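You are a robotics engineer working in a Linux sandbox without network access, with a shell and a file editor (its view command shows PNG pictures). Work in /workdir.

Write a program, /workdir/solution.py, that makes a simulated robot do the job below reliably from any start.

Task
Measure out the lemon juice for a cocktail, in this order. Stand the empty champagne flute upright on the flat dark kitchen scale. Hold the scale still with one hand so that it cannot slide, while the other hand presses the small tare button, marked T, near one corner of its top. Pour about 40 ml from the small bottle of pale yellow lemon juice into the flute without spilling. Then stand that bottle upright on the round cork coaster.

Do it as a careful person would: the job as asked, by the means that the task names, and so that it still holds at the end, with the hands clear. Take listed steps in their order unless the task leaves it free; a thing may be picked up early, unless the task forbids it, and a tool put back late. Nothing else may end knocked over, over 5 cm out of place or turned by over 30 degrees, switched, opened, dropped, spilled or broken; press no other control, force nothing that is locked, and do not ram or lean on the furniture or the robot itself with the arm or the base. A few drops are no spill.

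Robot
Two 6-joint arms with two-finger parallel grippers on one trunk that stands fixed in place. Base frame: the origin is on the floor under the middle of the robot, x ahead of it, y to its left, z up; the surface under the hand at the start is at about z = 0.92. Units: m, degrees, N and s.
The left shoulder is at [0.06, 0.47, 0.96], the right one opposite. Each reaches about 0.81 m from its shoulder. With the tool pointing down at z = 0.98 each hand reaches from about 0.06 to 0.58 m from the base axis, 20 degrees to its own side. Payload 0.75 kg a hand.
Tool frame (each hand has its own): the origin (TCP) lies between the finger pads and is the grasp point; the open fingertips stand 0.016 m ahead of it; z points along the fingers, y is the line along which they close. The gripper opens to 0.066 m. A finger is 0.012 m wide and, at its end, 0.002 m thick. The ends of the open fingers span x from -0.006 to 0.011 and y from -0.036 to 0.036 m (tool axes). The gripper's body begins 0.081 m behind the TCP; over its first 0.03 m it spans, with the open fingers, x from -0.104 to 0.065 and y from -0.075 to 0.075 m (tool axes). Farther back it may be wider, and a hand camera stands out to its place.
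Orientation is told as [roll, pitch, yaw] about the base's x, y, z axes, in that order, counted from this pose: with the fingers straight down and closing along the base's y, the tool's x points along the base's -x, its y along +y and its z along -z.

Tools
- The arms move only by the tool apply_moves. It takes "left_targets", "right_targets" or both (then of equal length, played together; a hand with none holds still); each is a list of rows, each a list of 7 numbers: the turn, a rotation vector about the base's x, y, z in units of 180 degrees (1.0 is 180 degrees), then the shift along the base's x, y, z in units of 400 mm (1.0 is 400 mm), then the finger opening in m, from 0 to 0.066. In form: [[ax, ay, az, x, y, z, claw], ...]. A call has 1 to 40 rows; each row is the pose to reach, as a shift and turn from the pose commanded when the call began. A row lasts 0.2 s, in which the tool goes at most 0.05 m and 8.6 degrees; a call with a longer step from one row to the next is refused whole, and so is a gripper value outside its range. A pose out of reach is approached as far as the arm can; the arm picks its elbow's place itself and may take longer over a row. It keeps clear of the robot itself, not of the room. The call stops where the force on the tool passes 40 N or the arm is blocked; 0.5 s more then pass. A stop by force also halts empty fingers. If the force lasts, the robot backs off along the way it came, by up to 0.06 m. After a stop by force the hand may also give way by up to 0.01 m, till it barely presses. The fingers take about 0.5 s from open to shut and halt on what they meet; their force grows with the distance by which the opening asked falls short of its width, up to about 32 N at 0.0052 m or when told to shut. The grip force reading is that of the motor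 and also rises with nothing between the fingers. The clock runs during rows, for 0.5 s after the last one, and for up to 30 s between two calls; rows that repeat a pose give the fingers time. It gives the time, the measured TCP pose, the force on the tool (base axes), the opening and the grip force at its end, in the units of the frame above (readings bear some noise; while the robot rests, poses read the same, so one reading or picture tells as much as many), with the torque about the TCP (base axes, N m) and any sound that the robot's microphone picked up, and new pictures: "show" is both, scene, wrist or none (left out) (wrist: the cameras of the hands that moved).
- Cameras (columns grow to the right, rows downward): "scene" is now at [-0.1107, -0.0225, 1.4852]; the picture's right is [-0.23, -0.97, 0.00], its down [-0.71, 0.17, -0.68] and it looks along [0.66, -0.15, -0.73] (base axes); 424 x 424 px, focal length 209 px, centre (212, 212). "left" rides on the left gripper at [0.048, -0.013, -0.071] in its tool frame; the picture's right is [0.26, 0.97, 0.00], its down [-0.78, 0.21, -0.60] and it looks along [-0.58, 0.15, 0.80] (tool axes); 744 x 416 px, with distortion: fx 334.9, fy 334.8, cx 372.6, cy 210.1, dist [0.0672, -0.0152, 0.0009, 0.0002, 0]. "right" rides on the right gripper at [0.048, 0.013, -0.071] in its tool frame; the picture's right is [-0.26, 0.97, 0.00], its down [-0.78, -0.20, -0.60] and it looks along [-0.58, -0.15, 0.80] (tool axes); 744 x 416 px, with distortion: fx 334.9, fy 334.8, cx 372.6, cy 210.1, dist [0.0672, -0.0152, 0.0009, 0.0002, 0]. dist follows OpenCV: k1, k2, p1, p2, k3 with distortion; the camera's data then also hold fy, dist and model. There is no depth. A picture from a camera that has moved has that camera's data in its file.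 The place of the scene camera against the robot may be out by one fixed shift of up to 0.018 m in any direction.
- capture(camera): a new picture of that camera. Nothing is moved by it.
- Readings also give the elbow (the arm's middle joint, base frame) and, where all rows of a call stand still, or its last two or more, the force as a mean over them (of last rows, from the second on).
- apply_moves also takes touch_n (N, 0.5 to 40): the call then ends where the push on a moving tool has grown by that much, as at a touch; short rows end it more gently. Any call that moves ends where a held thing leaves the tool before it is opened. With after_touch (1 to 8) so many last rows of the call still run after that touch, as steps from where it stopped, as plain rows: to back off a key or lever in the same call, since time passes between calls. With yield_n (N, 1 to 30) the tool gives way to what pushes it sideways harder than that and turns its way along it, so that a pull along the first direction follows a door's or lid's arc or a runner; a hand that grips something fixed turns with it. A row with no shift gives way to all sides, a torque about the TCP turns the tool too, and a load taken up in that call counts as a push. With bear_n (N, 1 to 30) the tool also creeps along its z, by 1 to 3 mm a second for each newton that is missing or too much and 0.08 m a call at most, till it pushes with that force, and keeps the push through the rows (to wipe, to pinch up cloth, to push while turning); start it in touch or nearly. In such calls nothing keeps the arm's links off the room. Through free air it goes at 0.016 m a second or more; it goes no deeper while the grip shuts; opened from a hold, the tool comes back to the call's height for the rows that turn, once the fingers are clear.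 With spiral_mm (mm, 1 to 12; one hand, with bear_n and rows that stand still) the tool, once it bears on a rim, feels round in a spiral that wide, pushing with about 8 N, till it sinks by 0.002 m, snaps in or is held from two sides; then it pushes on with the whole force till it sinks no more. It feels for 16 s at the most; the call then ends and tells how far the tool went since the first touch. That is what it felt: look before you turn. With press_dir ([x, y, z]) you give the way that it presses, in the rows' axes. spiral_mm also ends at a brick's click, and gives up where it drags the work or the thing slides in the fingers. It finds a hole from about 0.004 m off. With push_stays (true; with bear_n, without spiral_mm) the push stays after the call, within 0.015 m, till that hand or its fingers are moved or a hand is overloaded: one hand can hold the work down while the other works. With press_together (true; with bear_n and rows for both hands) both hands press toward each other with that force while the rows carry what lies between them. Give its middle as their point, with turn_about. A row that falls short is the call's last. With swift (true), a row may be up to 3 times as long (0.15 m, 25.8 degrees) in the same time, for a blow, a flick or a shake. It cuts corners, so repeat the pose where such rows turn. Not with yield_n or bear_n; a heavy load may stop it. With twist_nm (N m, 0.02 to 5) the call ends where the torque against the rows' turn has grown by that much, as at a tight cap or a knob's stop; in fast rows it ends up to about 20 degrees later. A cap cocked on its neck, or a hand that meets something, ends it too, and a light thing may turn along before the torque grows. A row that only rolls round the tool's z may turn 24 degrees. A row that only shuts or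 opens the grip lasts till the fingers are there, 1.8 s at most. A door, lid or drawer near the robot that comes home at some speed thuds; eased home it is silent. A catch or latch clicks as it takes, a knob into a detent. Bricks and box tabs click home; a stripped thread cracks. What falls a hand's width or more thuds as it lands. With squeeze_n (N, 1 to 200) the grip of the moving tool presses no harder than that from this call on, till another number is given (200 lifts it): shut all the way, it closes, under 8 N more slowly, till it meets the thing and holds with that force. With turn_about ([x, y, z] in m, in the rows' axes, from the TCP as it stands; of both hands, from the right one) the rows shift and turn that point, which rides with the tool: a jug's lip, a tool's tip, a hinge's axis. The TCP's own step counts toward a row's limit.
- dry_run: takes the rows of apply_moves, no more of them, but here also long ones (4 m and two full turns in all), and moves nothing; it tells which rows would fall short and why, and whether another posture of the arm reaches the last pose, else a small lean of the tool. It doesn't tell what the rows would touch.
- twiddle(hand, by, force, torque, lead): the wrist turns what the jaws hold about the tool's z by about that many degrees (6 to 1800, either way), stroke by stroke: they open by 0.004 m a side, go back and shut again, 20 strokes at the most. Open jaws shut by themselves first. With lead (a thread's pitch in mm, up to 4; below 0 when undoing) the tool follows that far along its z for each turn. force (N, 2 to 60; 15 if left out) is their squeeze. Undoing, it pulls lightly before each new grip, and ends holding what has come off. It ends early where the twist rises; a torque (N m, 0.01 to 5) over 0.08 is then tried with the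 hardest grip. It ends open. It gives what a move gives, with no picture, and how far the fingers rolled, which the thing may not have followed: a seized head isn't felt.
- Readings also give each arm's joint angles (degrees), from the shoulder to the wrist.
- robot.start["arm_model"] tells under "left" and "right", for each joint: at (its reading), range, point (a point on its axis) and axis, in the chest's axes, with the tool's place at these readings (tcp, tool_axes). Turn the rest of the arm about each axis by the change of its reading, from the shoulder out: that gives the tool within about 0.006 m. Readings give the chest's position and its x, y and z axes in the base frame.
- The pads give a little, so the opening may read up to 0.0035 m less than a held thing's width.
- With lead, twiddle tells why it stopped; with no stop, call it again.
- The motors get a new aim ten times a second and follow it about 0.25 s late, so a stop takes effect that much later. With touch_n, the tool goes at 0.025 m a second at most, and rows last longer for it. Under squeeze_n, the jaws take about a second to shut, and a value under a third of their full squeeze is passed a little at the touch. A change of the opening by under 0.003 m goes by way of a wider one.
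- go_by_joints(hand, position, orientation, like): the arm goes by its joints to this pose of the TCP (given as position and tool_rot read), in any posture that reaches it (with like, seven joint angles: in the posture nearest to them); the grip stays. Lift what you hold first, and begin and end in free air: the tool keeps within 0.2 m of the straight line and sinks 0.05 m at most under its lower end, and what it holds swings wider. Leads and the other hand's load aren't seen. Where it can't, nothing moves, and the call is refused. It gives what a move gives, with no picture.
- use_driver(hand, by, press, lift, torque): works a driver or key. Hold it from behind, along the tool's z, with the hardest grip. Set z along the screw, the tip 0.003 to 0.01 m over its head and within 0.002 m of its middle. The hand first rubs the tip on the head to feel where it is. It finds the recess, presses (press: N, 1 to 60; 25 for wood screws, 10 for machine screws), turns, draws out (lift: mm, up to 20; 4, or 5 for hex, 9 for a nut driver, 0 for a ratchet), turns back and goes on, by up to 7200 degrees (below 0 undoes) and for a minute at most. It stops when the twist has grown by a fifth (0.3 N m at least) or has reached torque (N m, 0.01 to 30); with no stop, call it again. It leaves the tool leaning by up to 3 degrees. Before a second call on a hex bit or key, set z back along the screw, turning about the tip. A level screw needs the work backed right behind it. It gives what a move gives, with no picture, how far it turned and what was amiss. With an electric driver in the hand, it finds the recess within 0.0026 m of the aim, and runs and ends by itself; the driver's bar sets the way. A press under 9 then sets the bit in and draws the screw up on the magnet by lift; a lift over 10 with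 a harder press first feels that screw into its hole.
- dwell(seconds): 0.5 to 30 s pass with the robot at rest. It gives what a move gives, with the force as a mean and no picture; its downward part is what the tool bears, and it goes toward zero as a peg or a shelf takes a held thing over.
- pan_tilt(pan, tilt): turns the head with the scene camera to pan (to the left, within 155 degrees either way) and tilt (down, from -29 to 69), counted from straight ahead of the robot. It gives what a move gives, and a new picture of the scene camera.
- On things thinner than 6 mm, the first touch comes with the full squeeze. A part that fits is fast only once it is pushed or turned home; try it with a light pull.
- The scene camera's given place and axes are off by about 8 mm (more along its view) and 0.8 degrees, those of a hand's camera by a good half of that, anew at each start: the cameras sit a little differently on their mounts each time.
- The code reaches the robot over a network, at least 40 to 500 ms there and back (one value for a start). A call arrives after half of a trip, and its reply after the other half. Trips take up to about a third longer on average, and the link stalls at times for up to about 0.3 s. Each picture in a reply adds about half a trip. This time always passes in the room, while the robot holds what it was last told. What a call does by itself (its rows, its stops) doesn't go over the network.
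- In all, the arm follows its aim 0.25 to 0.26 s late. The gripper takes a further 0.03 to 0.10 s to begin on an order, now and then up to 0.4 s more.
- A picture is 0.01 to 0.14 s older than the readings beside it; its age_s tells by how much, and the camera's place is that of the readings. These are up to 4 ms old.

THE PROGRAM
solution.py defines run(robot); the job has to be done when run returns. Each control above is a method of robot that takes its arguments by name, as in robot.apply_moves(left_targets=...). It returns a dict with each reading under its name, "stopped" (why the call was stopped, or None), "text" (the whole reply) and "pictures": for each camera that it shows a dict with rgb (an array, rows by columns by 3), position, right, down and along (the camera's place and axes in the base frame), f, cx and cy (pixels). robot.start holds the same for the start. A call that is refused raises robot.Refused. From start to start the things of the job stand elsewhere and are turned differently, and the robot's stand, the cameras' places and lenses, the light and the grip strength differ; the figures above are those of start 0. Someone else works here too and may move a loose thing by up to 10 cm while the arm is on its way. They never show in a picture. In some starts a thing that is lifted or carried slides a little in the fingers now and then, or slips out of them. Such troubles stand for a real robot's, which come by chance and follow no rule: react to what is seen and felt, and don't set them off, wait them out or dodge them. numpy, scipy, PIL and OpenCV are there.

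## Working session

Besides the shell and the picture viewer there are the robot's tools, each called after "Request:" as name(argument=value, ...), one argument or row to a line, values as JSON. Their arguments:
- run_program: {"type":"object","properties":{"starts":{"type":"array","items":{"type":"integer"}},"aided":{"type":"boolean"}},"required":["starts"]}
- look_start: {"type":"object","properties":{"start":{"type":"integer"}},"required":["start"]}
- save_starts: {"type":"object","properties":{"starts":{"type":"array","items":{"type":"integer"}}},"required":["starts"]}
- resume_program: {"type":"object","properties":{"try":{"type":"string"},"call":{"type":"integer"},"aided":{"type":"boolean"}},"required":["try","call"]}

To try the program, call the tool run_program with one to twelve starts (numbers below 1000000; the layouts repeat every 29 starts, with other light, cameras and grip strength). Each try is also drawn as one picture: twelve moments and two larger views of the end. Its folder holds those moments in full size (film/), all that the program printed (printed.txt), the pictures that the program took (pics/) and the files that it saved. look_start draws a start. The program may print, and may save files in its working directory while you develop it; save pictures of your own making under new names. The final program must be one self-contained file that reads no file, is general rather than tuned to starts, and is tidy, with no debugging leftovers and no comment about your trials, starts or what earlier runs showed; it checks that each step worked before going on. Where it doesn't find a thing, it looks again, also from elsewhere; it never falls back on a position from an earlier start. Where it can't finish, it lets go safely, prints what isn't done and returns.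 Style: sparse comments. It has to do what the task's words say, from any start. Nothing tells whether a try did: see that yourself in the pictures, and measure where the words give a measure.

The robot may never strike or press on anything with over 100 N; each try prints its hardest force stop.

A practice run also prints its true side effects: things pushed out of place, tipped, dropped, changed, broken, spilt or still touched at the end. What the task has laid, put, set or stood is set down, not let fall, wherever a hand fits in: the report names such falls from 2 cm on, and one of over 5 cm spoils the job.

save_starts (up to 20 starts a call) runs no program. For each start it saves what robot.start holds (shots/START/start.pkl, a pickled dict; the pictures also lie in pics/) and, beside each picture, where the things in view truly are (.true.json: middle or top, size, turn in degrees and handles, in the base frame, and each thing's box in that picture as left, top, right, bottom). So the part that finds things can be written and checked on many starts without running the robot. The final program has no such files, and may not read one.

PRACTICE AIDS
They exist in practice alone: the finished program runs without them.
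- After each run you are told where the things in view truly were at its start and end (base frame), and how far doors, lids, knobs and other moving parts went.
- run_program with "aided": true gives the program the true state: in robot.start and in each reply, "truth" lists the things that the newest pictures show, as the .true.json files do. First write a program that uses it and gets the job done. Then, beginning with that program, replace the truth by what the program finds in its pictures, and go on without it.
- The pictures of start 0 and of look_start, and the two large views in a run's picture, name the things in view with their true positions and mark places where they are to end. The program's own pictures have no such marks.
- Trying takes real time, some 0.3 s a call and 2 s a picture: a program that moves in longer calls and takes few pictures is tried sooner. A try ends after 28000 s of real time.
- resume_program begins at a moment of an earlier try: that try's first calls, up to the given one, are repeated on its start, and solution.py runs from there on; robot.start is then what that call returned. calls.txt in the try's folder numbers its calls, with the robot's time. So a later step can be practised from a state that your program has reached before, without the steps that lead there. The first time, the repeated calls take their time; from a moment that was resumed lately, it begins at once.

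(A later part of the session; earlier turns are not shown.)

```bash
cd /workdir && cat src/e_plan.py
```

```text
# ---------------------------------------------------------------- finding the way

def cheapest(arm, cost):
    if not np.isfinite(cost).any():
        raise Trouble(f'the {arm.name} arm finds no free way')
    return cost.argmin()


class Bar:
    """Both arms and what is known of the counter."""

    def __init__(self, robot):
        self.robot = robot
        self.left, self.right = self.arms = Arm(robot, 'left', self.report), Arm(robot, 'right', self.report)
        self.flute = Thing('flute', FLUTE, FLUTE.line_score, 0.28)
        self.bottle = Thing('bottle', BOTTLE, bottle_score(0), 0.27)
        self.coaster = Thing('coaster', COASTER, COASTER.pale_score, 0.5)
        self.scale, self.head_error = None, np.zeros(3)

    def report(self, reply):
        for arm in self.arms:
            arm.update(reply)

    def other(self, arm):
        return self.left if arm is self.right else self.right

    def glassware(self):
        """What stands on the counter at a known place."""
        return [thing for thing in (self.flute, self.bottle) if thing.foot is not None and thing not in (self.left.held, self.right.held)]

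    def room(self, arm, q, width=None, touch=None, shun=()):
        """Least distance from the arm and its load to anything but what it is meant to touch.

        shun lists postures that the other arm is about to take.
        """
        other = self.other(arm)
        centres, radii = arm.balls(q, width)
        lost = self.flute.foot is None or self.bottle.foot is None
        above = centres[..., 2] - radii - TABLE - (FLUTE.height + 0.005 if lost else 0.02)
        gaps = [(1 if lost else 2) * above[..., 8 if isinstance(touch, Scale) else 0:].min(-1)]
        if arm.held:
            centres, radii = arm.all_balls(q)
        gaps += [(thing.distance(centres) - radii).min(-1) for thing in self.glassware() if thing is not touch]
        for theirs, sizes in map(other.all_balls, [other.q, *shun]):
            gaps.append((np.linalg.norm(centres[..., None, :] - theirs, axis=-1) - radii[:, None] - sizes).min((-1, -2)) - 0.01)
        return np.min(gaps, 0)

    def strain(self, arm, keys, here=False, **options):
        """The cost of each of many ways through key poses; least if well within reach, clear of things and with the wrist bent."""
        count = len(keys[-1][0])
        keys = [(np.broadcast_to(position, (count, 3)), np.broadcast_to(axes, (count, 3, 3)))
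                for position, axes in [arm.pose] * here + keys]
        q, costs = arm.q if here else None, []
        for step, (position, axes) in enumerate(blend(keys, 6)):
            before, (q, margin) = q, arm.kin.inverse(position, axes, q)
            if step or not here:
                room, folded = self.room(arm, q, **options), gap(arm.kin.wrist(position, axes), [0, 0])
                cost = (6 * short_of(margin, 0.35) + 12 * short_of(room, 0.05) + 25 * short_of(folded, 0.25)
                        + 8 * short_of(abs(q[:, 4]), 25 * DEG) + (8 * (q - before)[:, 3] ** 2 if step else 0))
                costs.append(np.where((margin > 0.04) & (room > 0.002) & (folded > 0.08), cost, np.inf))
        return np.max(costs, 0)

    def travel(self, arm, goal):
        """Takes an empty hand to these joint angles, by a way that keeps well off everything."""
        def stops(q):
            position, axes = arm.kin.forward(q)
            back = -level(azimuth(axes[:, 2] - 0.01 * axes[:, 0]))
            shifts = [lift * UP + away * back for lift, away in ((0, 0.07), (0.06, 0.03), (0.12, 0.05), (0.18, 0.1))]
            raised, margin = arm.kin.inverse(position + shifts, np.array([axes] * 4), q)
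            return [q, *raised[margin > 0.1]]

        shares = np.linspace(0, 1, 14)[:, None]
        routes = [[arm.q, a, middle, b, goal] for a, b in product(stops(arm.q), stops(goal)) for middle in ((a + b) / 2, arm.kin.home)]
        paths = np.array([np.vstack([a + shares * (b - a) for a, b in zip(route, route[1:])]) for route in routes])
        room = np.array([self.room(arm, path) for path in paths])
        steps = np.linalg.norm(np.diff(arm.kin.forward(paths)[0], axis=1), axis=2)
        clear = room.min(1) > min(0.01, room[0, 0] - 0.003, room[0, -1] - 0.003)
        cost = (steps * (1 + 25 * short_of(room[:, 1:], 0.06))).sum(1)
        arm.follow(routes[cheapest(arm, np.where(clear, cost, np.inf))][1:], 0.04, hold=2)

    def reach(self, arm, position, axes):
        self.travel(arm, arm.kin.inverse(position, axes)[0])

    def park(self, arm):
        if abs(arm.q - arm.kin.home).max() > 10 * DEG:
            self.travel(arm, arm.kin.home)

    def hidden(self, arm, positions, axes, points, blocker):
        """The share of the points that the camera would miss from each pose, with the other arm in the posture blocker."""
        camera_axes, camera_place = arm.camera()
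        window = cv2.erode(finger_mask(arm.first_view, camera_axes, camera_place, OPEN), np.ones((25, 25)), borderValue=0)
        eyes = positions + apply(axes, camera_place)
        rays = points - eyes[:, None]
        centres, radii = self.other(arm).all_balls(blocker)
        for thing in self.glassware():
            if thing.distance(points).min() > 0.03:
                heights, sizes = thing.body.balls()
                centres, radii = np.r_[centres, thing.foot + heights[:, None] * UP], np.r_[radii, sizes]
        offsets = (centres - eyes[:, None])[:, :, None]
        along = np.clip((offsets * rays[:, None]).sum(-1) / (rays ** 2).sum(-1)[:, None], 0, 1)
        free = (np.linalg.norm(offsets - along[..., None] * rays[:, None], axis=-1) > radii[:, None]).all(1)
        return 1 - (sample(window, arm.first_view.pixels(rays @ axes @ camera_axes)) * free).mean(1)

    def look(self, arm, target, distance, dip, swing=0, roll=0, sight=26, show=(), shun=()):
        """A picture of the target from about this distance, dip and swing off the line from the shoulder (degrees).

        sight is the angle from the fingers at which the target is to appear; show lists (points, weight) to keep in view.
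        """
        change = lattice(span(60, 10), span(32, 8), np.arange(0, 0.9, 0.12), span(6, 6) if show else [0])
        axes = attitude(azimuth(target - arm.kin.shoulder) + (swing + change[:, 0]) * DEG, (dip + change[:, 1]) * DEG, roll * DEG)
        sight = (sight + change[:, 3]) * DEG
        line = unit(np.c_[-np.sin(sight), 0.12 * arm.side + 0 * sight, np.cos(sight)])
        positions = target - apply(axes, arm.camera()[1] + distance * np.exp(change[:, 2:3]) * line)
        cost = ((change / [18, 12, 0.2, 8]) ** 2).sum(1) + self.strain(arm, [(positions, axes)], shun=shun)
        for points, weight in show:
            cost += weight * self.hidden(arm, positions, axes, points, shun[-1] if len(shun) else self.other(arm).q)
        best = cheapest(arm, cost)
        self.reach(arm, positions[best], axes[best])
        return arm.view()

    def look_at(self, arm, thing, foot, swing=0, **options):
        body = thing.body
        edge = foot + np.array([h * UP + body.radius_at(h) * level(a) for h in (0, body.height / 2) for a in np.arange(6) * np.pi / 3])
        return self.look(arm, foot + body.height / 2 * UP, 0.25, 70, swing, show=[(edge, 12)], **options)

    def overview(self, pan, tilt):
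        """A picture from the head, with the arms and their loads blanked out."""
        reply = self.robot.pan_tilt(pan=pan, tilt=tilt)
        self.report(reply)
        view = View(reply['pictures']['scene'])
        view.place += self.head_error
        for arm in self.arms:
            for centre, radius in zip(*arm.all_balls(arm.q)):
                size = 1.2 * radius * view.focal[0] / np.linalg.norm(centre - view.place) + 2
                cv2.circle(view.clear, np.clip(view.project(centre), -999, 999).round().astype(int).tolist(), int(size), 0, -1)
        return view

    # ------------------------------------------------------------ finding things

    def survey(self):
        """Finds the scale and calibrates both arms on it, then finds the other things."""
        stances = [(0.3, 72, 0, 0), (0.34, 56, -25, -20), (0.28, 88, -22, 20), (0.38, 46, 0, 0),
                   (0.33, 60, 25, 20), (0.27, 88, 22, -20), (0.3, 70, 0, 0)]
        for pan, tilt in ((0, 45), (-15, 40), (15, 50)):
            guess = search_scale(self.overview(pan, tilt), (0.48, 0), (0.25, 0.4), np.arange(0, 360, 4) * DEG)[0]
            note('guess', guess.origin, guess.yaw / DEG, guess.quality)
            if guess.quality < 0.3:
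                continue
            sightings, mounts = [], {}
            for arm in self.arms:
                show = [(guess.corners(DISPLAY, DISPLAY_SIZE), 8), (guess.corners(0, SCALE_SIZE), 4)]
                views = [self.look(arm, guess.origin, *stance, sight=21, show=show) for stance in stances]
                self.park(arm)
                mounts[arm] = fit_mount(views, *arm.given_camera)
                arm.mount = mounts[arm][0]
                sightings += [(arm, view, find_scale(arm.locate(view), guess, 0.06, 9 * DEG, loose=True)) for view in views]
            scale, misfit = calibrate(sightings, mounts, guess)
            sightings = [(arm, view, fit_scale(arm.locate(view), scale, loose=True)) for arm, view, _ in sightings]
            scale, misfit = calibrate(sightings, mounts, scale)
            good = (misfit < 8) & (np.array([seen.quality for *_, seen in sightings]) > 0.4)
            note('survey', scale.origin, scale.yaw / DEG, misfit, [seen.quality for *_, seen in sightings], [(a.offset / DEG, a.mount * 1000) for a in self.arms])
            if good.reshape(2, -1).sum(1).min() >= 5:
                self.scale = scale
                for thing, (arm, view, _) in product((self.coaster, self.bottle, self.flute), sightings[::2]):
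                    thing.vote(arm.locate(view), self.resting(thing, COUNTER))
                return
        raise Trouble('the scale was not found')

    def find_things(self):
        """Looks at whatever has not been seen since it was last disturbed."""
        for arm, thing in ((self.right, self.coaster), (self.right, self.bottle), (self.left, self.flute)):
            if not thing.views:
                self.park(self.other(arm))
                self.relocate(arm, thing)
        for arm in self.arms:
            self.park(arm)
        foot, (score,) = self.coaster.match([self.overview(0, 45)], self.coaster.foot, 0.04)
        note('head', foot - self.coaster.foot, score)
        if score > 0.3:
            self.head_error += self.coaster.foot - foot

    def resting(self, thing, spots):
        """The spots at the height of what the thing would stand on there."""
        height = TABLE + (SCALE_TOP - TABLE) * self.scale.covers(spots)
        if thing is not self.coaster and self.coaster.foot is not None:
            height = height + COASTER.height * (gap(spots, self.coaster.foot) < COASTER.radius)
        return spots * [1, 1, 0] + height[..., None] * UP

    def seek(self, arm, thing):
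        """Looks for a thing till two pictures from different sides agree on it."""
        places = self.resting(thing, COUNTER)
        allowed = np.min([gap(places, each.kin.shoulder) for each in self.arms], 0) < 0.8
        for other in self.glassware():
            if other is not thing and other.views:
                allowed &= (gap(places, other.foot) > 0.045) | (places[:, 2] < other.foot[2] - 0.003)
        sweep = [np.array([0.56, y * arm.side, TABLE]) for y in (0.3, 0.1, 0.45, -0.1)]
        if thing.foot is not None:
            sweep.insert(0, thing.foot)
        thing.foot = None
        for attempt, spot in enumerate(sweep):
            if attempt or thing is self.flute or not thing.votes.any():
                for swing in (-20, 20):
                    thing.vote(self.look(arm, spot + 0.04 * UP, 0.36, 72, swing, sight=22), places)
            for _ in range(2):
                views, foot = [], thing.likeliest(places, allowed)
                for swing in (20, -15):
                    views.append(self.look_at(arm, thing, foot, swing))
                    thing.vote(views[-1], places)
                    foot, scores = thing.match(views, foot, 0.02)
                    note('seek', thing.name, foot, scores)
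                    if scores.max() < 0.6 * thing.enough:
                        break
                if len(views) == 2 and scores.mean() > thing.enough and scores.min() > 0.6 * thing.enough:
                    thing.foot, thing.views = foot, views
                    return
                allowed &= gap(places, foot) > 0.02
        raise Trouble(f'the {thing.name} was not found')

    def track(self, thing, view):
        """Refines a thing's place from a new picture, and tells whether it is still there."""
        foot, (score,) = thing.match([view], thing.foot, 0.01)
        elsewhere, (rival,) = thing.match([view], thing.foot, 0.11)
        note('track', thing.name, foot, foot - thing.foot, score, 'rival', rival, gap(foot, elsewhere))
        if score < max(0.8 * thing.enough, rival - 0.12):
            thing.forget()
            return False
        views = thing.views[-2:] + [view]
        shared, scores = thing.match(views, foot, 0.008)
        thing.foot, thing.views = (shared, views) if scores[-1] > 0.7 * score else (foot, [view])
        return True

    def relocate(self, arm, thing):
        if thing.foot is not None:
            thing.foot = self.resting(thing, thing.foot)
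        if thing.foot is None or not self.track(thing, self.look_at(arm, thing, thing.foot)):
            self.seek(arm, thing)

    def coaster_stayed(self):
        """Tells from the head whether the coaster is still in place, and follows it if it plainly is not."""
        view, old = self.overview(0, 45), self.coaster.foot
        (here,), (seen,) = self.coaster.score(view, old[None], True)
        foot, (score,) = self.coaster.match([view], old, 0.11)
        note('coaster', here, seen, foot - old, score)
        if seen < 0.3 or score < 0.35 or here > 0.6 * score * seen or gap(foot, old) < 0.012:
            return True
        self.coaster.foot = foot
        return False

    def scale_stayed(self, view):
        """Refines the scale's pose from a new picture, and tells whether it is still there."""
        scale = fit_scale(view, self.scale)
        note('scale', scale.origin, scale.origin - self.scale.origin, scale.yaw / DEG, scale.quality)
        if scale.quality > 0.5:
            self.scale = scale.flat()
        return scale.quality > 0.5

    def read_scale(self, arm, shun=(), legible=True):
        """Finds a stance from which the scale is seen and its display can be read; returns the picture and the grams."""
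        for distance, dip, swing in ((0.22, 64, 0), (0.25, 56, 25), (0.3, 72, -25), (0.36, 52, 0)):
            show = [(self.scale.corners(DISPLAY, DISPLAY_SIZE), 60), (self.scale.corners(0, SCALE_SIZE), 4),
                    (self.scale.corners(PAN + 0.02 * UP, (0.04, 0.04)), 6), (self.scale.corners(PAN + 0.07 * UP, (0.04, 0.04)), 3)]
            view = self.look(arm, self.scale.at(DISPLAY / 3), distance, dip, swing, sight=21, show=show, shun=shun)
            if not self.scale_stayed(view):
                scale = find_scale(view, self.scale, 0.13, 45 * DEG)
                note('scale moved', scale.origin, scale.yaw / DEG, scale.quality)
                if scale.quality < 0.5:
                    continue
                if self.scale.covers(self.flute.foot) and not self.left.held:
                    self.flute.foot = scale.flat().at((self.flute.foot - self.scale.origin) @ self.scale.axes)
                    self.flute.forget()
                self.scale = scale.flat()
            grams = read_display(view, self.scale)
            note('grams', grams)
            if grams is not None or not legible:
                return view, grams
        raise Trouble('the scale could not be read')
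```

```bash
cd /workdir && cat src/f_job.py
```

```text
# ---------------------------------------------------------------- the job

FINGER_TIP = np.array([0.007, 0, 0.017])
DOSE = 41  # grams in 40 ml of lemon juice
HOVER = 0.015


class Job(Bar):
    def __init__(self, robot):
        super().__init__(robot)
        self.tared, self.grams = False, 0
        self.pour_way, self.lip_height = None, 0.025

    def open_steps(self):
        """What is still to do, in order, as (words, method)."""
        flute, bottle, coaster = self.flute, self.bottle, self.coaster
        on_pan = flute.views and gap(flute.foot, self.scale.at(PAN)) < 0.045
        on_coaster = bottle.views and coaster.views and not self.right.held and gap(bottle.foot, coaster.foot) < 0.018
        steps = [(self.scale, 'find the scale', self.survey),
                 (flute.views and bottle.views and coaster.views, 'find the flute, the bottle and the coaster', self.find_things),
                 (on_pan, 'stand the flute on the scale', self.stand_flute),
                 (self.tared, 'tare the scale', self.tare),
                 (self.grams >= DOSE - 3, 'pour 40 ml of juice', self.pour),
                 (on_coaster, 'stand the bottle on the coaster', self.stand_bottle)]
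        return [(words, method) for done, words, method in steps if not done]

    # ------------------------------------------------------------ handling

    def grasp(self, arm, thing, height, depth, dips, squeeze, then):
        """Closes in on a thing under the camera's watch and grips it, so that it can also be brought to the place then."""
        def stages(heading, dip):
            spot, ahead = thing.foot + height * UP, level(heading)
            return [(spot - 0.1 * ahead + 0.015 * UP, attitude(heading, 52 * DEG)),
                    (spot - 0.06 * ahead, attitude(heading, np.maximum(dip, 38 * DEG))),
                    (spot - 0.04 * ahead, attitude(heading, dip)), (spot - depth * ahead, attitude(heading, dip))]

        self.park(self.other(arm))
        self.relocate(arm, thing)
        swing, dip = lattice(span(80 * DEG, 8 * DEG), np.array(dips) * DEG).T
        heading = azimuth(thing.foot - arm.kin.shoulder) + swing
        spare = arm.kin.inverse(then + height * UP, attitude(azimuth(then - arm.kin.shoulder), dip))[1]
        best = cheapest(arm, (swing / (30 * DEG)) ** 2 + ((dip - dip[0]) / (8 * DEG)) ** 2 + 30 * short_of(spare, 0.5)
                        + self.strain(arm, stages(heading, dip), touch=thing))
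        way = heading[best], dip[best]
        note('grasp', thing.name, swing[best] / DEG, dip[best] / DEG)
        self.reach(arm, *stages(*way)[0])
        for stage in (1, 2):
            if not self.track(thing, arm.view()):
                self.back_off(arm)
                raise Trouble(f'the {thing.name} is no longer in its place')
            arm.move(*stages(*way)[stage], within=0.004)
        arm.move(*stages(*way)[3], speed=0.01, within=0.0015)
        arm.fingers(0, rows=8, squeeze_n=squeeze)
        note('grip', arm.width, arm.pose[0] - thing.foot)
        arm.view()
        if abs(arm.width - 2 * thing.body.radius_at(height)) > 0.005:
            thing.forget()
            self.let_go(arm)
            raise Trouble(f'the {thing.name} was not gripped')
        position, axes = arm.pose
        arm.held, arm.held_width = thing, arm.width
        arm.held_axes, arm.held_foot = axes.T, axes.T @ (thing.foot - position) * [1, 0, 1]

    @staticmethod
    def holding(arm, foot, heading):
        """The tool's pose that has the load upright with its foot here."""
        upright = arm.held_axes.T
        axes = about(2, heading - azimuth(upright[:, 2])) @ upright
        return foot - apply(axes, arm.held_foot), axes

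    def way_to(self, arm, spot):
        """Key poses that bring the load upright to just over a spot, no higher than need be."""
        foot, before = arm.load[0], azimuth(arm.pose[1][:, 2])
        swing, lift, aside = lattice(span(70 * DEG, 10 * DEG), [0.02, 0.07, 0.19], span(0.15, 0.05)).T
        heading, height = azimuth(spot - arm.kin.shoulder) + swing, (SCALE_TOP + lift)[:, None] * UP
        middle = (foot + spot) / 2 * [1, 1, 0]
        keys = [self.holding(arm, foot * [1, 1, 0] + height, before + 0 * swing),
                self.holding(arm, middle + aside[:, None] * level(azimuth(arm.kin.shoulder - middle)) + height, (before + heading) / 2),
                self.holding(arm, spot * [1, 1, 0] + height, heading), self.holding(arm, spot + HOVER * UP + 0 * height, heading)]
        best = cheapest(arm, (swing / (30 * DEG)) ** 2 + 40 * lift + (aside / 0.07) ** 2 + self.strain(arm, keys, here=True))
        note('carry', swing[best] / DEG, lift[best], aside[best])
        return [(position[best], axes[best]) for position, axes in keys]

    def carry(self, arm, spot):
        keys = self.way_to(arm, spot)
        arm.move(*keys[0], speed=0.01)
        arm.follow(arm.straight(*keys[1:]), 0.02)
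        arm.move(*keys[-1], within=0.003)

    def set_down(self, arm):
        """Lowers the load till it stands, and lets it go."""
        floor = self.resting(arm.held, arm.load[0])[2]
        for depth in (0.006, 0.014, 0.024):
            position, axes = arm.pose
            arm.move(position + (floor - depth - arm.load[0][2]) * UP, axes, speed=0.005, hold=2, free=False)
            if arm.load[0][2] > floor - depth + 0.003:
                break
        note('set', arm.load[0], floor, arm.width)
        arm.view()
        self.let_go(arm)

    def let_go(self, arm):
        if arm.held:
            arm.held.forget()
            arm.held.foot, arm.held = self.resting(arm.held, arm.load[0]), None
        arm.fingers(min(arm.width + 0.004, OPEN), rows=2)
        arm.fingers(OPEN)
        self.back_off(arm)

    @staticmethod
    def back_off(arm):
        position, axes = arm.pose
        arm.move(position - 0.07 * level(azimuth(axes[:, 2])) + 0.015 * UP, axes, speed=0.012)

    @staticmethod
    def lift_off(arm):
        arm.move(arm.pose[0] + 0.07 * UP, speed=0.02)
        arm.fingers(OPEN, rows=1)

    def clear_hands(self):
        """Puts back what is held and takes both hands out of the way."""
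        for arm in (self.right, self.left):
            if arm.lost_load():
                self.let_go(arm)
            elif arm.held:
                if arm is self.right and self.tilt() > 10:
                    self.tip_to(0, 0.03)
            elif arm.grip < OPEN:
                self.lift_off(arm)
        for arm in sorted(self.arms, key=lambda arm: bool(arm.held)):
            if arm.held:
                if arm.load[0][2] > self.resting(arm.held, arm.load[0])[2] + 0.003:
                    self.carry(arm, self.resting(arm.held, arm.held.foot))
                self.set_down(arm)
            self.park(arm)

    # ------------------------------------------------------------ the flute

    def flute_spot(self):
        """The middle of the pan, or a little nearer to the pouring arm where that is at full stretch."""
        centre, shoulder = self.scale.at(PAN), self.right.kin.shoulder
        return centre + np.clip(gap(centre, shoulder) - 0.75, 0, 0.025) * level(azimuth(shoulder - centre))

    def stand_flute(self):
        arm = self.left
        self.grasp(arm, self.flute, 0.1, 0, (45, 38, 30, 22), 20, self.flute_spot())
        for _ in range(3):
            self.read_scale(self.right, shun=arm.straight(*self.way_to(arm, self.flute_spot()))[::-8][::-1], legible=False)
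            self.carry(arm, self.flute_spot())
            arm.view()
            if self.scale_stayed(self.right.view()):
                break
        else:
            raise Trouble('the scale does not stay in place')
        self.set_down(arm)
        self.park(self.right)
        view, grams = self.read_scale(arm)
        if not self.tared and grams < 30:
            raise Trouble('the scale does not bear the flute')
        self.track(self.flute, view)

    # ------------------------------------------------------------ the tare

    def press(self, arm, local, newtons):
        """Leans the shut finger tips on a spot of the scale."""
        spot = self.scale.at(local)
        swing, dip = lattice(span(60 * DEG, 7.5 * DEG), np.arange(45, 76, 5) * DEG).T
        axes = attitude(azimuth(spot - arm.kin.shoulder) + swing, dip)
        tips = apply(axes, FINGER_TIP)
        best = cheapest(arm, ((swing + arm.side * 15 * DEG) / (25 * DEG)) ** 2 + ((dip - 60 * DEG) / (10 * DEG)) ** 2
                        + self.strain(arm, [(spot - tips + 0.07 * UP, axes)], touch=self.scale)
                        + self.strain(arm, [(spot - tips + 0.07 * UP, axes), (spot - tips, axes)], width=0, touch=self.scale))
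        axes, tip = axes[best], tips[best]
        note('hover', arm.name, swing[best] / DEG, dip[best] / DEG)
        self.reach(arm, spot - tip + 0.07 * UP, axes)
        arm.fingers(0, squeeze_n=10)
        if arm is self.left:
            self.expect_scale(spot, local, shun=arm.straight((spot - tip, axes))[-1:])
        arm.move(spot - tip + 0.008 * UP, axes, speed=0.012, within=0.0015)
        arm.move(spot - tip - 0.004 * UP, axes, speed=0.006, free=False)
        arm.push(FINGER_TIP, newtons)
        miss = arm.pose[0] + arm.pose[1] @ FINGER_TIP - spot
        note('press', miss)
        arm.view()
        if abs(miss[2]) > 0.008:
            raise Trouble(f'the {arm.name} hand does not bear on the scale')
        return spot

    def expect_scale(self, spot, local, shun=()):
        self.read_scale(self.right, shun, legible=False)
        if gap(spot, self.scale.at(local)) > 0.01:
            raise Trouble('the scale has moved')

    def tare(self):
        self.expect_scale(self.press(self.left, HOLD_SPOT, 10), HOLD_SPOT)
        self.press(self.right, BUTTON, 5)
        for arm in (self.right, self.left):
            self.lift_off(arm)
        self.park(self.left)
        view, grams = self.read_scale(self.right)
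        if grams:
            raise Trouble(f'the scale shows {grams} g after the tare')
        self.tared = True
        self.track(self.flute, view)

    # ------------------------------------------------------------ the juice

    def grasp_bottle(self, then):
        self.grasp(self.right, self.bottle, 0.103, 0.004, (6, 12, 18), 200, then)

    def pouring(self, tilt, way=None):
        """The tool's pose with the bottle tilted to one side (degrees): its lip over the flute, or on the way there."""
        arm, (heading, side) = self.right, way or self.pour_way
        upright = self.holding(arm, np.zeros(3), heading)[1]
        toward = level(heading + side * np.pi / 2)
        tipped = turn(np.cross(UP, toward) * tilt * DEG)
        lip = apply(tipped, apply(upright, arm.held_foot) + BOTTLE.height * UP + BOTTLE.radii[-1] * toward)
        early = max(1 - tilt / 62, 0)
        rise = self.lip_height + 0.018 * (np.cos(tilt * DEG) - 0.15) - 0.043 * early ** 2
        target = self.flute.foot + (FLUTE.height + rise) * UP - 0.003 * toward - early * (0.085 * toward + 0.03 * level(heading))
        return target - lip, tipped @ upright

    def tilt(self):
        return np.arccos(min(self.right.load[1][2, 2], 1)) / DEG

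    def tip_to(self, tilt, speed):
        steps = np.linspace(self.tilt(), tilt, int(abs(tilt - self.tilt()) / 5) + 2)[1:]
        self.right.follow(self.right.straight(*map(self.pouring, steps)), speed, hold=0)

    def weigh(self):
        """The time and the display's grams, as the left camera sees them."""
        for _ in range(2):
            view = self.left.view()
            grams = read_display(view, self.scale)
            if grams is None and self.scale_stayed(view):
                grams = read_display(view, self.scale)
            note('weigh', grams, self.tilt(), self.right.pose[0] - self.pouring(self.tilt())[0], self.right.width)
            if grams is not None:
                self.bottle.score = bottle_score(grams)
                return self.right.time, grams
        raise Trouble('the display could not be read')

    def trickle(self, tilt):
        """Tips the bottle on by small steps, for a flow that slackens toward the dose; returns the last tilt."""
        then, before, flow = self.right.time, self.grams, 0.0
        for step in range(60):
            missing = DOSE - before
            if flow >= np.clip(missing / 8, 1, 2):
                self.right.wait(0.5)
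            else:
                tilt += 1.5 if before < 2 else np.clip(missing / 15, 0.7, 1.3)
                self.tip_to(tilt, 0.012)
            now, grams = self.weigh()
            if step % 5 == 4: self.right.view()
            if grams > before + 8 * (now - then):  # more than can flow: a finger rests on the rim
                self.lip_height += 0.003
                self.tip_to(tilt, 0.012)
                now, grams = self.weigh()
            flow, then, before = (grams - before) / (now - then), now, grams
            if grams + 1.1 * flow >= DOSE - 0.5:
                return tilt
            if tilt > 89 + 0.25 * grams:
                break
        raise Trouble('no juice arrives in the flute')

    def pour(self):
        arm = self.right
        self.grasp_bottle(max(self.coaster.foot, self.flute.foot + 0.06 * UP, key=lambda spot: np.linalg.norm(spot - arm.kin.shoulder)))
        raised = self.holding(arm, np.r_[arm.load[0][:2], SCALE_TOP + 0.02], azimuth(arm.pose[1][:, 2]))
        swing, side = lattice(span(60 * DEG, 5 * DEG), [1, -1]).T
        heading = azimuth(self.flute.foot - arm.kin.shoulder) + swing
        tilts = 0, 31, 62, 78, 96
        best = cheapest(arm, (swing / (30 * DEG)) ** 2 + 3 * (side < 0)
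                        + self.strain(arm, [raised, self.pouring(0, (heading, side))], here=True)
                        + self.strain(arm, [raised] + [self.pouring(tilt, (heading, side)) for tilt in tilts], here=True, touch=self.flute))
        self.pour_way = heading[best], side[best]
        note('pour', swing[best] / DEG, side[best])
        self.grams = self.read_scale(self.left, shun=arm.straight(raised, *map(self.pouring, (0, 31, 62, 84)))[::-7][::-1])[1]
        arm.move(*raised, speed=0.01)
        arm.move(*self.pouring(0), speed=0.02, within=0.004)
        arm.view()
        if not self.track(self.flute, self.left.view()):
            raise Trouble('the flute is no longer in its place')
        self.tip_to(62, 0.02)
        arm.move(*self.pouring(64), within=0.002)
        arm.view()
        tilt = 69 + 0.15 * self.grams
        for _ in range(3):
            if self.grams >= DOSE - 3:
                break
            tilt = self.trickle(tilt) - 2
            self.tip_to(tilt - 12, 0.03)
            arm.wait(2.5)
            self.grams = self.weigh()[1]
        self.tip_to(0, 0.02)
        self.grams = self.weigh()[1]
        if self.grams < DOSE - 3:
            raise Trouble(f'the flute holds only {self.grams} g')
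        self.park(self.left)

    def stand_bottle(self):
        arm = self.right
        if not arm.held:
            self.relocate(arm, self.coaster)
            self.grasp_bottle(self.coaster.foot)
        self.coaster_stayed()
        for _ in range(3):
            self.carry(arm, self.coaster.foot + COASTER.height * UP)
            if self.coaster_stayed():
                break
        self.set_down(arm)
        self.coaster.forget()


def run(robot):
    def attempt(step):
        try:
            step()
        except (Trouble, robot.Refused) as trouble:
            print(f'Setback: {trouble}.')
            note('TROUBLE', str(trouble))
            job.left.view(); job.right.view(); job.overview(0, 45)
            return False
        return True

    job, setbacks = Job(robot), 0
    for _ in range(30):
        steps = job.open_steps()
        if not steps or setbacks > 7:
            break
        note('STEP', steps[0][0])
        if not attempt(steps[0][1]):
            setbacks += 1
            if not any(attempt(job.clear_hands) for _ in range(3)):
                break
    attempt(job.clear_hands)
    left_over = [words for words, _ in job.open_steps()]
    print('Not done: ' + '; '.join(left_over) + '.' if left_over else f'Done: the scale shows {job.grams} g of juice.')
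```

```bash
cd /workdir && cat src/d_read.py && cat t30.py t31.py && cat dv.py t21.py && ls runs | tail -40 && cat mock2.py && nproc && free -m
```

```text
# ---------------------------------------------------------------- the display

# Ink of the display's signs, 0 to f, in 15 rows of 8.
GLYPHS = {
    '0': '026a952018ffec514ec67d927e813cb38e612bd49e612bd49e612bd48e612cd46d824db34cc8bf7117defa2001465200000000000000000000000000',
    '1': '0027730014cfd4003bcdd400354bd400102bd400002bd400002ad400002ad400002bd411148ef8644befedb524444431000000000000000000000000',
    '2': '0268863129edbb725cb67ba345314cb411017ea20016dd51016de71114de61012cf821117fe988748ddccc9334444431000000000000000000000000',
    '3': '0268863129edca726ca67ba445315bb410139d81003aeb410148aa7312224aa458624bc57ba8afb448bdec5112566300000100000000000000000000',
    '4': '000157410016dc61004cfc61018cbc6204b88b6129937b616c528c62ac99de959bbbdfc733338d8300016a4100013311000000000000000000000000',
    '5': '268888613dfddc814db322104e9221104ecbc9315efddea236523bd5011019e647412ae56ec79fb228dffc4001354200000000000000000000000000',
    '6': '0148863115decb723cd779616d9344217d9897429eecbc849fb56bb68e8129d77c933cd649b9bfa3249ceb4101355200000000000000000000000000',
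    '7': '378899846ceeefd545667dc410017e710003cc300018e710103dd300107f910001af610012ce400113bb300102431000000000000000000000000000',
    '8': '0258852129fdbc724fc56bb45d923cc34a969f9126defc512ce77b837f8129d58e712ad57da67ec338cced5012455200000000000000000000000000',
    '9': '0157742029edca515eb57b827e713ab47d723bc45ca69fc54accddc414565ab414524ca23a98ce6127bdd72002353100000000000000000000000000',
    'g': '00000000000000000134323217dd9ab55ee99ee69f824bd6ae6129d6ad6129d69e724be67dc8afe639ddbcd614654ad549857dc34added7114787411',
}
TEXT_SIZE, TEXT_WIDTH = 0.0216, 0.0514
DIGIT_WIDTH, UNIT_WIDTH = 0.556, 0.889


def normalised(patches):
    return unit(patches - patches.mean(-1, keepdims=True))


def display_cells(view, scale, digits):
    """The ink in each sign's cell, the unit's last, if the number has so many digits; for several small shifts."""
    width = digits * DIGIT_WIDTH + UNIT_WIDTH
    size = min(TEXT_SIZE, TEXT_WIDTH / width)
    middles = np.r_[(np.arange(digits) + 0.5) * DIGIT_WIDTH, width - 0.31] - width / 2
    cell = lattice(np.linspace(0.45, -0.45, 15), np.linspace(-0.25, 0.25, 8), [0])[:, [1, 0, 2]]
    shifts = lattice(span(0.0012, 0.0003), span(0.0009, 0.0003), [0])
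    points = DISPLAY + shifts[:, None, None] + size * (middles[:, None, None] * [1, 0, 0] + cell)
    return normalised(-sample(blur(view.grey, 0.5), view.project(scale.at(points))))


def fit_display(view, scale):
    points, tangents = rounded_box(0, DISPLAY_SIZE, 0.0005, 0.002)

    def placed(x):
        axes = scale.axes @ about(2, x[2])
        return Scale(scale.at(DISPLAY + [x[0], x[1], 0]) - axes @ DISPLAY, axes)

    def respond(at, normal):
        return (sample(view.gradient, at) * normal).sum(-1) / 0.06

    return placed(snap(lambda x, p: view.project(placed(x).at(p + DISPLAY)), np.zeros(3), points, tangents, respond,
                       np.array([0.01, 0.01, 0.05]), (6, 4, 2, 2))[0])


def read_display(view, scale):
    """The grams shown, or None if they are not legible."""
    signs = list(GLYPHS)
    glyphs = normalised(np.array([[int(ink, 16) for ink in GLYPHS[sign]] for sign in signs], float))
    scale, best, grams = fit_display(view, scale), 0.8, None
    for digits in (1, 2, 3, 4):
        likeness = display_cells(view, scale, digits) @ glyphs.T
        likeness = likeness[likeness.max(2).sum(1).argmax()]
        text, worst = ''.join(signs[i] for i in likeness.argmax(1)), likeness.max(1).min()
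        if text[:-1].isdigit() and text[-1] == 'g' and worst > best:
            best, grams = worst, int(text[:-1])
    return grams
from dv import *
def held_views(r):
    "views taken by an arm while it grips something: (view, body, foot, axes in tool frame, index)"
    out=[];cur={};n=-1;pend=None
    for k,t,x in log(r):
        if k=='note' and x[0]=='grip': pend=x
        if k=='view':
            n+=1
            if x['cam']=='scene': continue
            w=x['taken'][2]
            if pend is not None:
                p,R=x['tool']; cur[x['cam']]=(FLUTE if pend[1]>.035 else BOTTLE, R.T@(-pend[2])*[1,0,1], R.T); pend=None
            if w>.06 or w<.01: cur.pop(x['cam'],None)
            if x['cam'] in cur: out.append((mk(x,t),*cur[x['cam']],n))
    return out
def score(body,view,feet,axes,sigma,count,grow):
    lines=np.dstack([blur(view.lines,sigma)*view.clear[...,None],view.clear]); sums=[];seen=[]
    for trace in body.traces(view,feet,axes,count,grow):
        found=sample(lines,trace); sums.append(-(found[...,:2]*doubled(np.gradient(trace,axis=1))).sum((1,2))); seen.append(found[...,2].sum(1))
    sides=.5*(sums[0]+sums[1])+np.minimum(sums[0],sums[1])
    return (sides+RW*sum(sums[2:]))/(3*count), (seen[0]+seen[1]+RW*sum(seen[2:]))/(3*count)
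RW=float(os.environ.get('RW',1))
def posed(foot,axes,xs):
    up=axes[:,2]; ahead=np.cross([0,1,0],up); tw=about(1,xs[:,1])
    return apply(tw,foot-xs[:,:1]*up+xs[:,2:]*ahead), tw@axes
def fit(v,body,foot,axes,sig=(5,2.5),grow=-.0008):
    p,R=v.tool; x=np.zeros(3)
    for grid,sigma,count in((lattice(np.arange(-.008,.045,.002),span(30*DEG,3*DEG),span(.01,.002)),sig[0],24),(lattice(span(.002,.0005),span(3*DEG,.75*DEG),span(.002,.0005)),sig[1],48)):
        xs=x+grid; f,a=posed(foot,axes,xs); s,n=score(body,v,p+f@R.T,R@a,sigma,count,grow); b=(s/(n+.3)).argmax(); x=xs[b]
    return x,s[b]/max(n[b],.2),f[b],a[b]
def v13():
    P='runs/009_start13/pics/'; out=[]
    line=[l for l in open('runs/009_start13/notes.txt') if 'survey' in l][0]; print(line[-200:])
    return out
if __name__=='__main__':
    D=[]
    for r in('008_start0','008_start2','008_start3','008_start5','008_start10','008_start12','009_start9','009_start11','009_start17'):
        D+=[(r,*x) for x in held_views(r)]
    pickle.dump([(r,{k:getattr(v,k) for k in('rgb','clear','focal','centre','lens','axes','place','tool','taken','cam')},b is FLUTE,f,a,n) for r,v,b,f,a,n in D],open('held.pkl','wb'))
    last=None
    for r,v,b,f,a,n in D:
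        if r!=last: print('\n',r,end=' '); last=r
        t=time.time(); x,s,_,_=fit(v,b,f,a); print(f"{'F' if b is FLUTE else 'B'}{n}({x[0]*1e3:.0f},{x[1]/DEG:.0f},{x[2]*1e3:.0f}|{s*100:.0f})",end=' ')
    print(time.time()-t); v13()
from t30 import *
def load():
    D=[]
    for r,d,fl,f,a,n in pickle.load(open('held.pkl','rb')):
        v=View.__new__(View); v.__dict__.update(d); D.append((r,v,FLUTE if fl else BOTTLE,f,a,n))
    st=pickle.load(open('shots/13/start.pkl','rb')); arm=Arm(type('R',(),dict(start=st)),'left',None); arm.mount=np.array([-8.5,-2.1,-8.7,2.4,.1,-1.26])/1000
    A=attitude(0.,45*DEG); 
    for n,w in((79,.0491),(90,.046)):
        p=dict(st['pictures']['left']); p['rgb']=cv2.imread(f'runs/009_start13/pics/{n:03d}_left.png')[:,:,::-1].copy(); v=View(p)
        ca,cp=arm.camera(); v.tool=(np.zeros(3),A); v.axes,v.place=A@ca,A@cp; v.clear=finger_mask(v,ca,cp,w); v.taken=(0,0,w)
        D.append(('009_start13',v,FLUTE,A.T@np.array([0,0,-.098]),A.T,n))
    return D
def best(v,body,foot,axes,xs,sigma,count=48,grow=-.0008):
    p,R=v.tool; f,a=posed(foot,axes,xs); s,n=score(body,v,p+f@R.T,R@a,sigma,count,grow); q=s/np.maximum(n,.25); b=(s/(n+.3)).argmax(); return xs[b],q[b],q
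if __name__=='__main__':
  D=load()
  for sigma in(2.5,4):
    last=None
    for r,v,b,f,a,n in D:
        if (r,b)!=last:
            if not last or r!=last[0]: print('\n',r[4:],end=' ')
            last=(r,b); x,s,_=best(v,b,f,a,lattice(span(.004,.001),[0],span(.008,.001)),sigma); f0=posed(f,a,x[None])[0][0]; w0=v.taken[2]
            print(f"[{'F' if b is FLUTE else 'B'} {x[0]*1e3:.0f},{x[2]*1e3:.0f}|{s*100:.0f}]",end=' '); continue
        xs=lattice(np.arange(-.004,.04,.001),span(30*DEG,1.5*DEG),[0])
        x,s,q=best(v,b,f0,a,xs,sigma); q0=q[np.abs(xs).sum(1).argmin()]
        print(f"({x[0]*1e3:.0f},{x[1]/DEG:.0f}|{s*100:.0f}/{q0*100:.0f}"+(f" w{(w0-v.taken[2])*1e3:.1f})" if abs(w0-v.taken[2])>.00015 else ')'),end=' ')
    print()
import sys,pickle,glob,os,time,json
import numpy as np
for f in sorted(glob.glob('/workdir/src/[a-y]_*.py')): exec(open(f).read())
from util import show
np.set_printoptions(suppress=True,linewidth=200,precision=3)
def note(*a): pass
def rundir(r):
    return r if os.path.isdir(r) else sorted(glob.glob(f'/workdir/runs/*{r}*'))[-1]
def log(r): return pickle.load(open(rundir(r)+'/log.pkl','rb'))
def mk(x,t=0):
    v=View.__new__(View); v.rgb=cv2.imdecode(x['png'],1); v.clear=cv2.imdecode(x['clear'],0).astype(np.float32); v.t=t
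    for k in('focal','centre','lens','axes','place','tool','taken','cam'): setattr(v,k,x[k])
    return v
def views(r): return [mk(x,t) for k,t,x in log(r) if k=='view']
def outline(v,body,foot,axes=np.eye(3),im=None,col=(0,255,0)):
    im=v.rgb.copy() if im is None else im
    for tr in body.traces(v,np.array([foot]),axes,18):
        for p in tr[0]: cv2.circle(im,tuple(np.round(np.clip(p,-99,9999)).astype(int).tolist()),1,col,-1)
    return im
if __name__=='__main__':
    V=views(sys.argv[1]); idx=[]
    for a in sys.argv[2].split(','):
        b=a.split('-'); idx+=range(int(b[0]),min(int(b[-1])+1,len(V)))
    if os.path.exists('v/a.png'): os.remove('v/a.png')
    show([V[i].rgb for i in idx],cols=int(sys.argv[3]) if len(sys.argv)>3 else 4,sc=float(sys.argv[4]) if len(sys.argv)>4 else .5,labels=[f'{i} {V[i].cam} {V[i].t:.0f}' for i in idx])
from dv import *
ims=[];lab=[]
for a in sys.argv[1:]:
    r,idx=a.split(':'); V=views(r)
    for i in idx.split(','): ims.append(V[int(i)].rgb); lab.append(f'{r} {i}')
show(ims,cols=3,sc=.62,labels=lab)
003_start0
004_start12
004_start4
005_start12
005_start4
005_start7
006_start3
006_start8
007_start1
008_start0
008_start10
008_start12
008_start2
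008_start3
008_start5
009_start11
009_start13
009_start14
009_start15
009_start17
009_start19
009_start22
009_start24
009_start26
009_start31
009_start6
009_start9
import sys,pickle,time,numpy as np,glob,os
from lay import things
for f in sorted(glob.glob('src/[a-y]_*.py')): exec(open(f).read())
np.set_printoptions(suppress=True,linewidth=200,precision=3)
NOTES=[]
def note(*a): NOTES.append(a)
class Mock:
    class Refused(Exception): pass
    def __init__(s,n):
        s.start=pickle.load(open(f'shots/{n}/start.pkl','rb'))
        s.k={a:Kinematics(s.start,a) for a in('left','right')}; s.q={a:s.k[a].home.copy() for a in s.k}; s.cmd={a:s.k[a].forward(s.q[a]) for a in s.k}
        s.w={a:.066 for a in s.k}; s.t=0; s.n=0; s.pics=0; s.job=None; s.worst=(1,None); s.jump=0
    def reply(s,cams=()):
        r=dict(s.start); r['t']=s.t; r['stopped']=None; r['pictures']={k:s.start['pictures'][k] for k in cams}; s.n+=1; s.pics+=len(cams)
        for a,k in s.k.items():
            p,R=k.forward(s.q[a]); r[a+'_position']=list(p); r[a+'_tool_rot']=list(Rotation.from_matrix(R@TOOL_DOWN.T).as_euler('xyz',degrees=True))
            r[a+'_joint angles']=list(np.insert(s.q[a]*k.sign/DEG,2,0)); r[a+'_width']=s.w[a]
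        return r
    def apply_moves(s,left_targets=None,right_targets=None,**kw):
        for a,rows in(('left',left_targets),('right',right_targets)):
            if rows is None: continue
            assert 1<=len(rows)<=40
            p0,R0=lp,lR=s.cmd[a]
            for r in rows:
                p=p0+0.4*np.array(r[3:6]); R=turn(np.pi*np.array(r[:3]))@R0
                if np.linalg.norm(p-lp)>0.05 or np.linalg.norm(turn_of(R@lR.T))>8.6*DEG: print('STEP TOO LONG',np.linalg.norm(p-lp),np.linalg.norm(turn_of(R@lR.T))/DEG)
                up=max(0,.938-(p+R@FINGER_TIP)[2])
                q,m=s.k[a].inverse(p+up*UP,R,s.q[a]); s.jump=max(s.jump,abs(q-s.q[a]).max()/DEG); s.q[a]=q; lp,lR=p,R
                if m<0: print('short',a,m,q/DEG)
                w=r[6]
                for th in (s.job.flute,s.job.bottle):
                    if th.foot is not None and gap(p,th.foot)<.012 and p[2]<th.foot[2]+th.body.height: w=max(w,2*th.body.radius_at(p[2]-th.foot[2]))
                arm=getattr(s.job,a)
                if arm.held and r[6]==0: w=s.w[a]
                s.w[a]=w
            s.cmd[a]=lp,lR; s.t+=0.2*len(rows)+.8
        return s.reply()
    def capture(s,camera): return s.reply([camera])
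    def dwell(s,seconds): s.t+=seconds; return s.reply()
    def pan_tilt(s,pan,tilt): return s.reply(['scene'])
def go(n,shake=0,seed=0):
    T=things(n); m=Mock(n); NOTES.clear(); rng=np.random.default_rng(seed+n)
    P={k:np.r_[T[v]['centre'][:2],TABLE] for k,v in dict(flute='champagne flute',bottle='lemon juice bottle',coaster='coaster',scale='kitchen scale').items()}
    sc=Scale(P['scale']+[0,0,.018],about(2,T['kitchen scale']['yaw']*DEG),.9)
    if shake:
        for _ in range(99):
            k=rng.choice(['flute','bottle','coaster']); p=P[k]+shake*level(rng.uniform(0,7))
            if all(gap(p,P[o])>.09 for o in('flute','bottle','coaster') if o!=k) and (abs((p-sc.origin)@sc.axes)[:2]>np.array(SCALE_SIZE)/2+.04).any() and .31<p[0]<.75: P[k]=p; print('  moved',k,p[:2]); break
    g=globals()
    g['search_scale']=lambda *a,**k:[sc]; g['fit_scale']=g['find_scale']=lambda *a,**k:sc
    g['fit_mount']=lambda *a:(np.zeros(6),None); g['calibrate']=lambda s,*a:(sc,np.zeros(len(s)))
    Thing.vote=lambda s,*a:None; Thing.likeliest=lambda s,*a:P[s.name]
    Thing.match=lambda s,views,near,half,*a:(near,np.ones(len(views)))
    if 'stub' in g: stub(m,P,sc)
    init=Job.__init__
    def keep(s,r): init(s,r); m.job=s
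    Job.__init__=keep; t0=time.time()
    try: run(m)
    finally: Job.__init__=init
    print(n,'t',round(m.t),'calls',m.n,'pics',m.pics,'cpu',round(time.time()-t0),'jump',round(m.jump),[(a[0],*[round(float(x),2) for x in a[1:] if not isinstance(x,str)]) for a in NOTES if a[0] in('grasp','carry','hover','pour')])
if os.path.exists('stub.py'): exec(open('stub.py').read())
if __name__=='__main__':
    for n in (sys.argv[2:] or range(29)): go(int(n),float(sys.argv[1]))
2
               total        used        free      shared  buff/cache   available
Mem:            3987         360        3097          13         753        3626
Swap:              0           0           0
```

```bash
cd /workdir && cat stub.py; cat runs/009_start13/notes.txt | cut -c1-220 | tail -50; ls runs/009_start13 runs/009_start13/film | head -40
```

```text
def stub(m,P,sc):
    st=dict(g=0,tare=False)
    def rd(view,scale):
        j=m.job
        if any(a[0]=='press' for a in NOTES) and sum(a[0]=='press' for a in NOTES)>=2:
            if j.right.held and j.pour_way: st['g']=max(st['g'],int((j.tilt()-78)*5))
            return st['g']
        return 115 if any(a[0]=='set' for a in NOTES) else 0
    g=globals(); g['read_display']=rd; g['fit_display']=lambda v,s:s
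    def push(s,p,n): pass
    Arm.push=push
   0.0 v-1 STEP find the scale
   1.2 v0 guess [0.453 -0.078 0.938] -80.0 0.556
  53.2 v14 survey [0.4494 -0.091 0.938] -80.8 [1.1998 4.3 3.1 0.9901 3.9 1.3512 1.9 2.9 1.9 2.0 1.2021 4.5 3.9 3.0] (0.8786 0.8756 0.9443 0.9433 0.8844 0.9041 0.8319 0.8144 0.8886 0.8463 0.9326 0.7193 0.6908 0.8731) (([0
  53.2 v14 STEP find the flute, the bottle and the coaster
  76.4 v15 seek coaster [0.6605 -0.262 0.92] [0.8321]
  80.3 v16 seek coaster [0.6605 -0.262 0.92] [0.8321 0.5625]
  83.7 v17 seek bottle [0.463 -0.3655 0.92] [0.4839]
  87.3 v18 seek bottle [0.463 -0.3655 0.92] [0.4839 0.4732]
  98.5 v21 seek flute [0.539 0.1815 0.92] [0.5419]
 101.7 v22 seek flute [0.5395 0.1815 0.92] [0.5417 0.5307]
 106.7 v23 head [-0.004 0.012 0.] 0.6893
 106.7 v23 STEP stand the flute on the scale
 110.2 v24 track flute [0.539 0.182 0.92] [-0.0005 0.0005 0.] 0.4842 rival 0.4842 0.
 110.2 v24 grasp flute -16.0 38.0
 113.0 v25 track flute [0.5365 0.1835 0.92] [-0.003 0.002 0.] 0.485 rival 0.485 0.
 116.1 v26 track flute [0.5365 0.1825 0.92] [-0.002 0.0005 0.] 0.511 rival 0.511 0.
 126.4 v26 grip 0.0491 [-0.0013 -0.0006 0.0982]
 126.4 v27 carry 0. 0.02 0.
 131.6 v28 scale [0.4473 -0.0933 0.9395] [-0.0021 -0.0023 0.0015] -81.2 0.7927
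 131.6 v28 grams 0
 131.6 v28 carry 0. 0.02 0.
 144.2 v30 scale [0.4475 -0.0935 0.9394] [0.0002 -0.0002 0.0014] -81.3 0.7253
 152.4 v30 set [0.4672 -0.0862 0.8954] 0.938 0.0457
 163.9 v32 scale [0.4494 -0.092 0.9379] [0.0019 0.0015 -0.0001] -80.6 0.7165
 163.9 v32 grams 115
 163.9 v32 track flute [0.4577 -0.0822 0.938] [-0.0095 0.004 0.] -0.0481 rival 0.1208 0.0716
 163.9 v32 STEP find the flute, the bottle and the coaster
 166.6 v33 track flute [0.4632 -0.0787 0.938] [-0.004 0.0075 0.] 0.0087 rival 0.1316 0.1244
 175.2 v36 seek flute [0.438 -0.32 0.92] [0.2194]
 177.3 v37 seek flute [0.438 -0.3155 0.92] [0.19 0.2539]
 181.0 v38 seek flute [0.4465 -0.0145 0.938] [0.1002]
 190.8 v41 seek flute [0.6705 0.436 0.92] [0.1718]
 193.6 v42 seek flute [0.6725 0.4365 0.92] [0.1598 0.2166]
 197.2 v43 seek flute [0.6725 0.2625 0.92] [0.1609]
 206.4 v46 seek flute [0.3065 -0.09 0.92] [0.022]
 212.3 v47 seek flute [0.56 0.5295 0.92] [0.2073]
 215.4 v48 seek flute [0.578 0.543 0.92] [0.1335 0.0631]
 220.2 v50 TROUBLE the left arm finds no free way
 224.3 v53 STEP find the flute, the bottle and the coaster
runs/009_start13:
calls.txt
film
film.png
notes.txt
pics
printed.txt
solution.py

runs/009_start13/film:
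00_0s.png
01_14s.png
02_28s.png
03_47s.png
04_76s.png
05_96s.png
06_107s.png
07_126s.png
08_143s.png
09_172s.png
10_197s.png
11_227s.png
```

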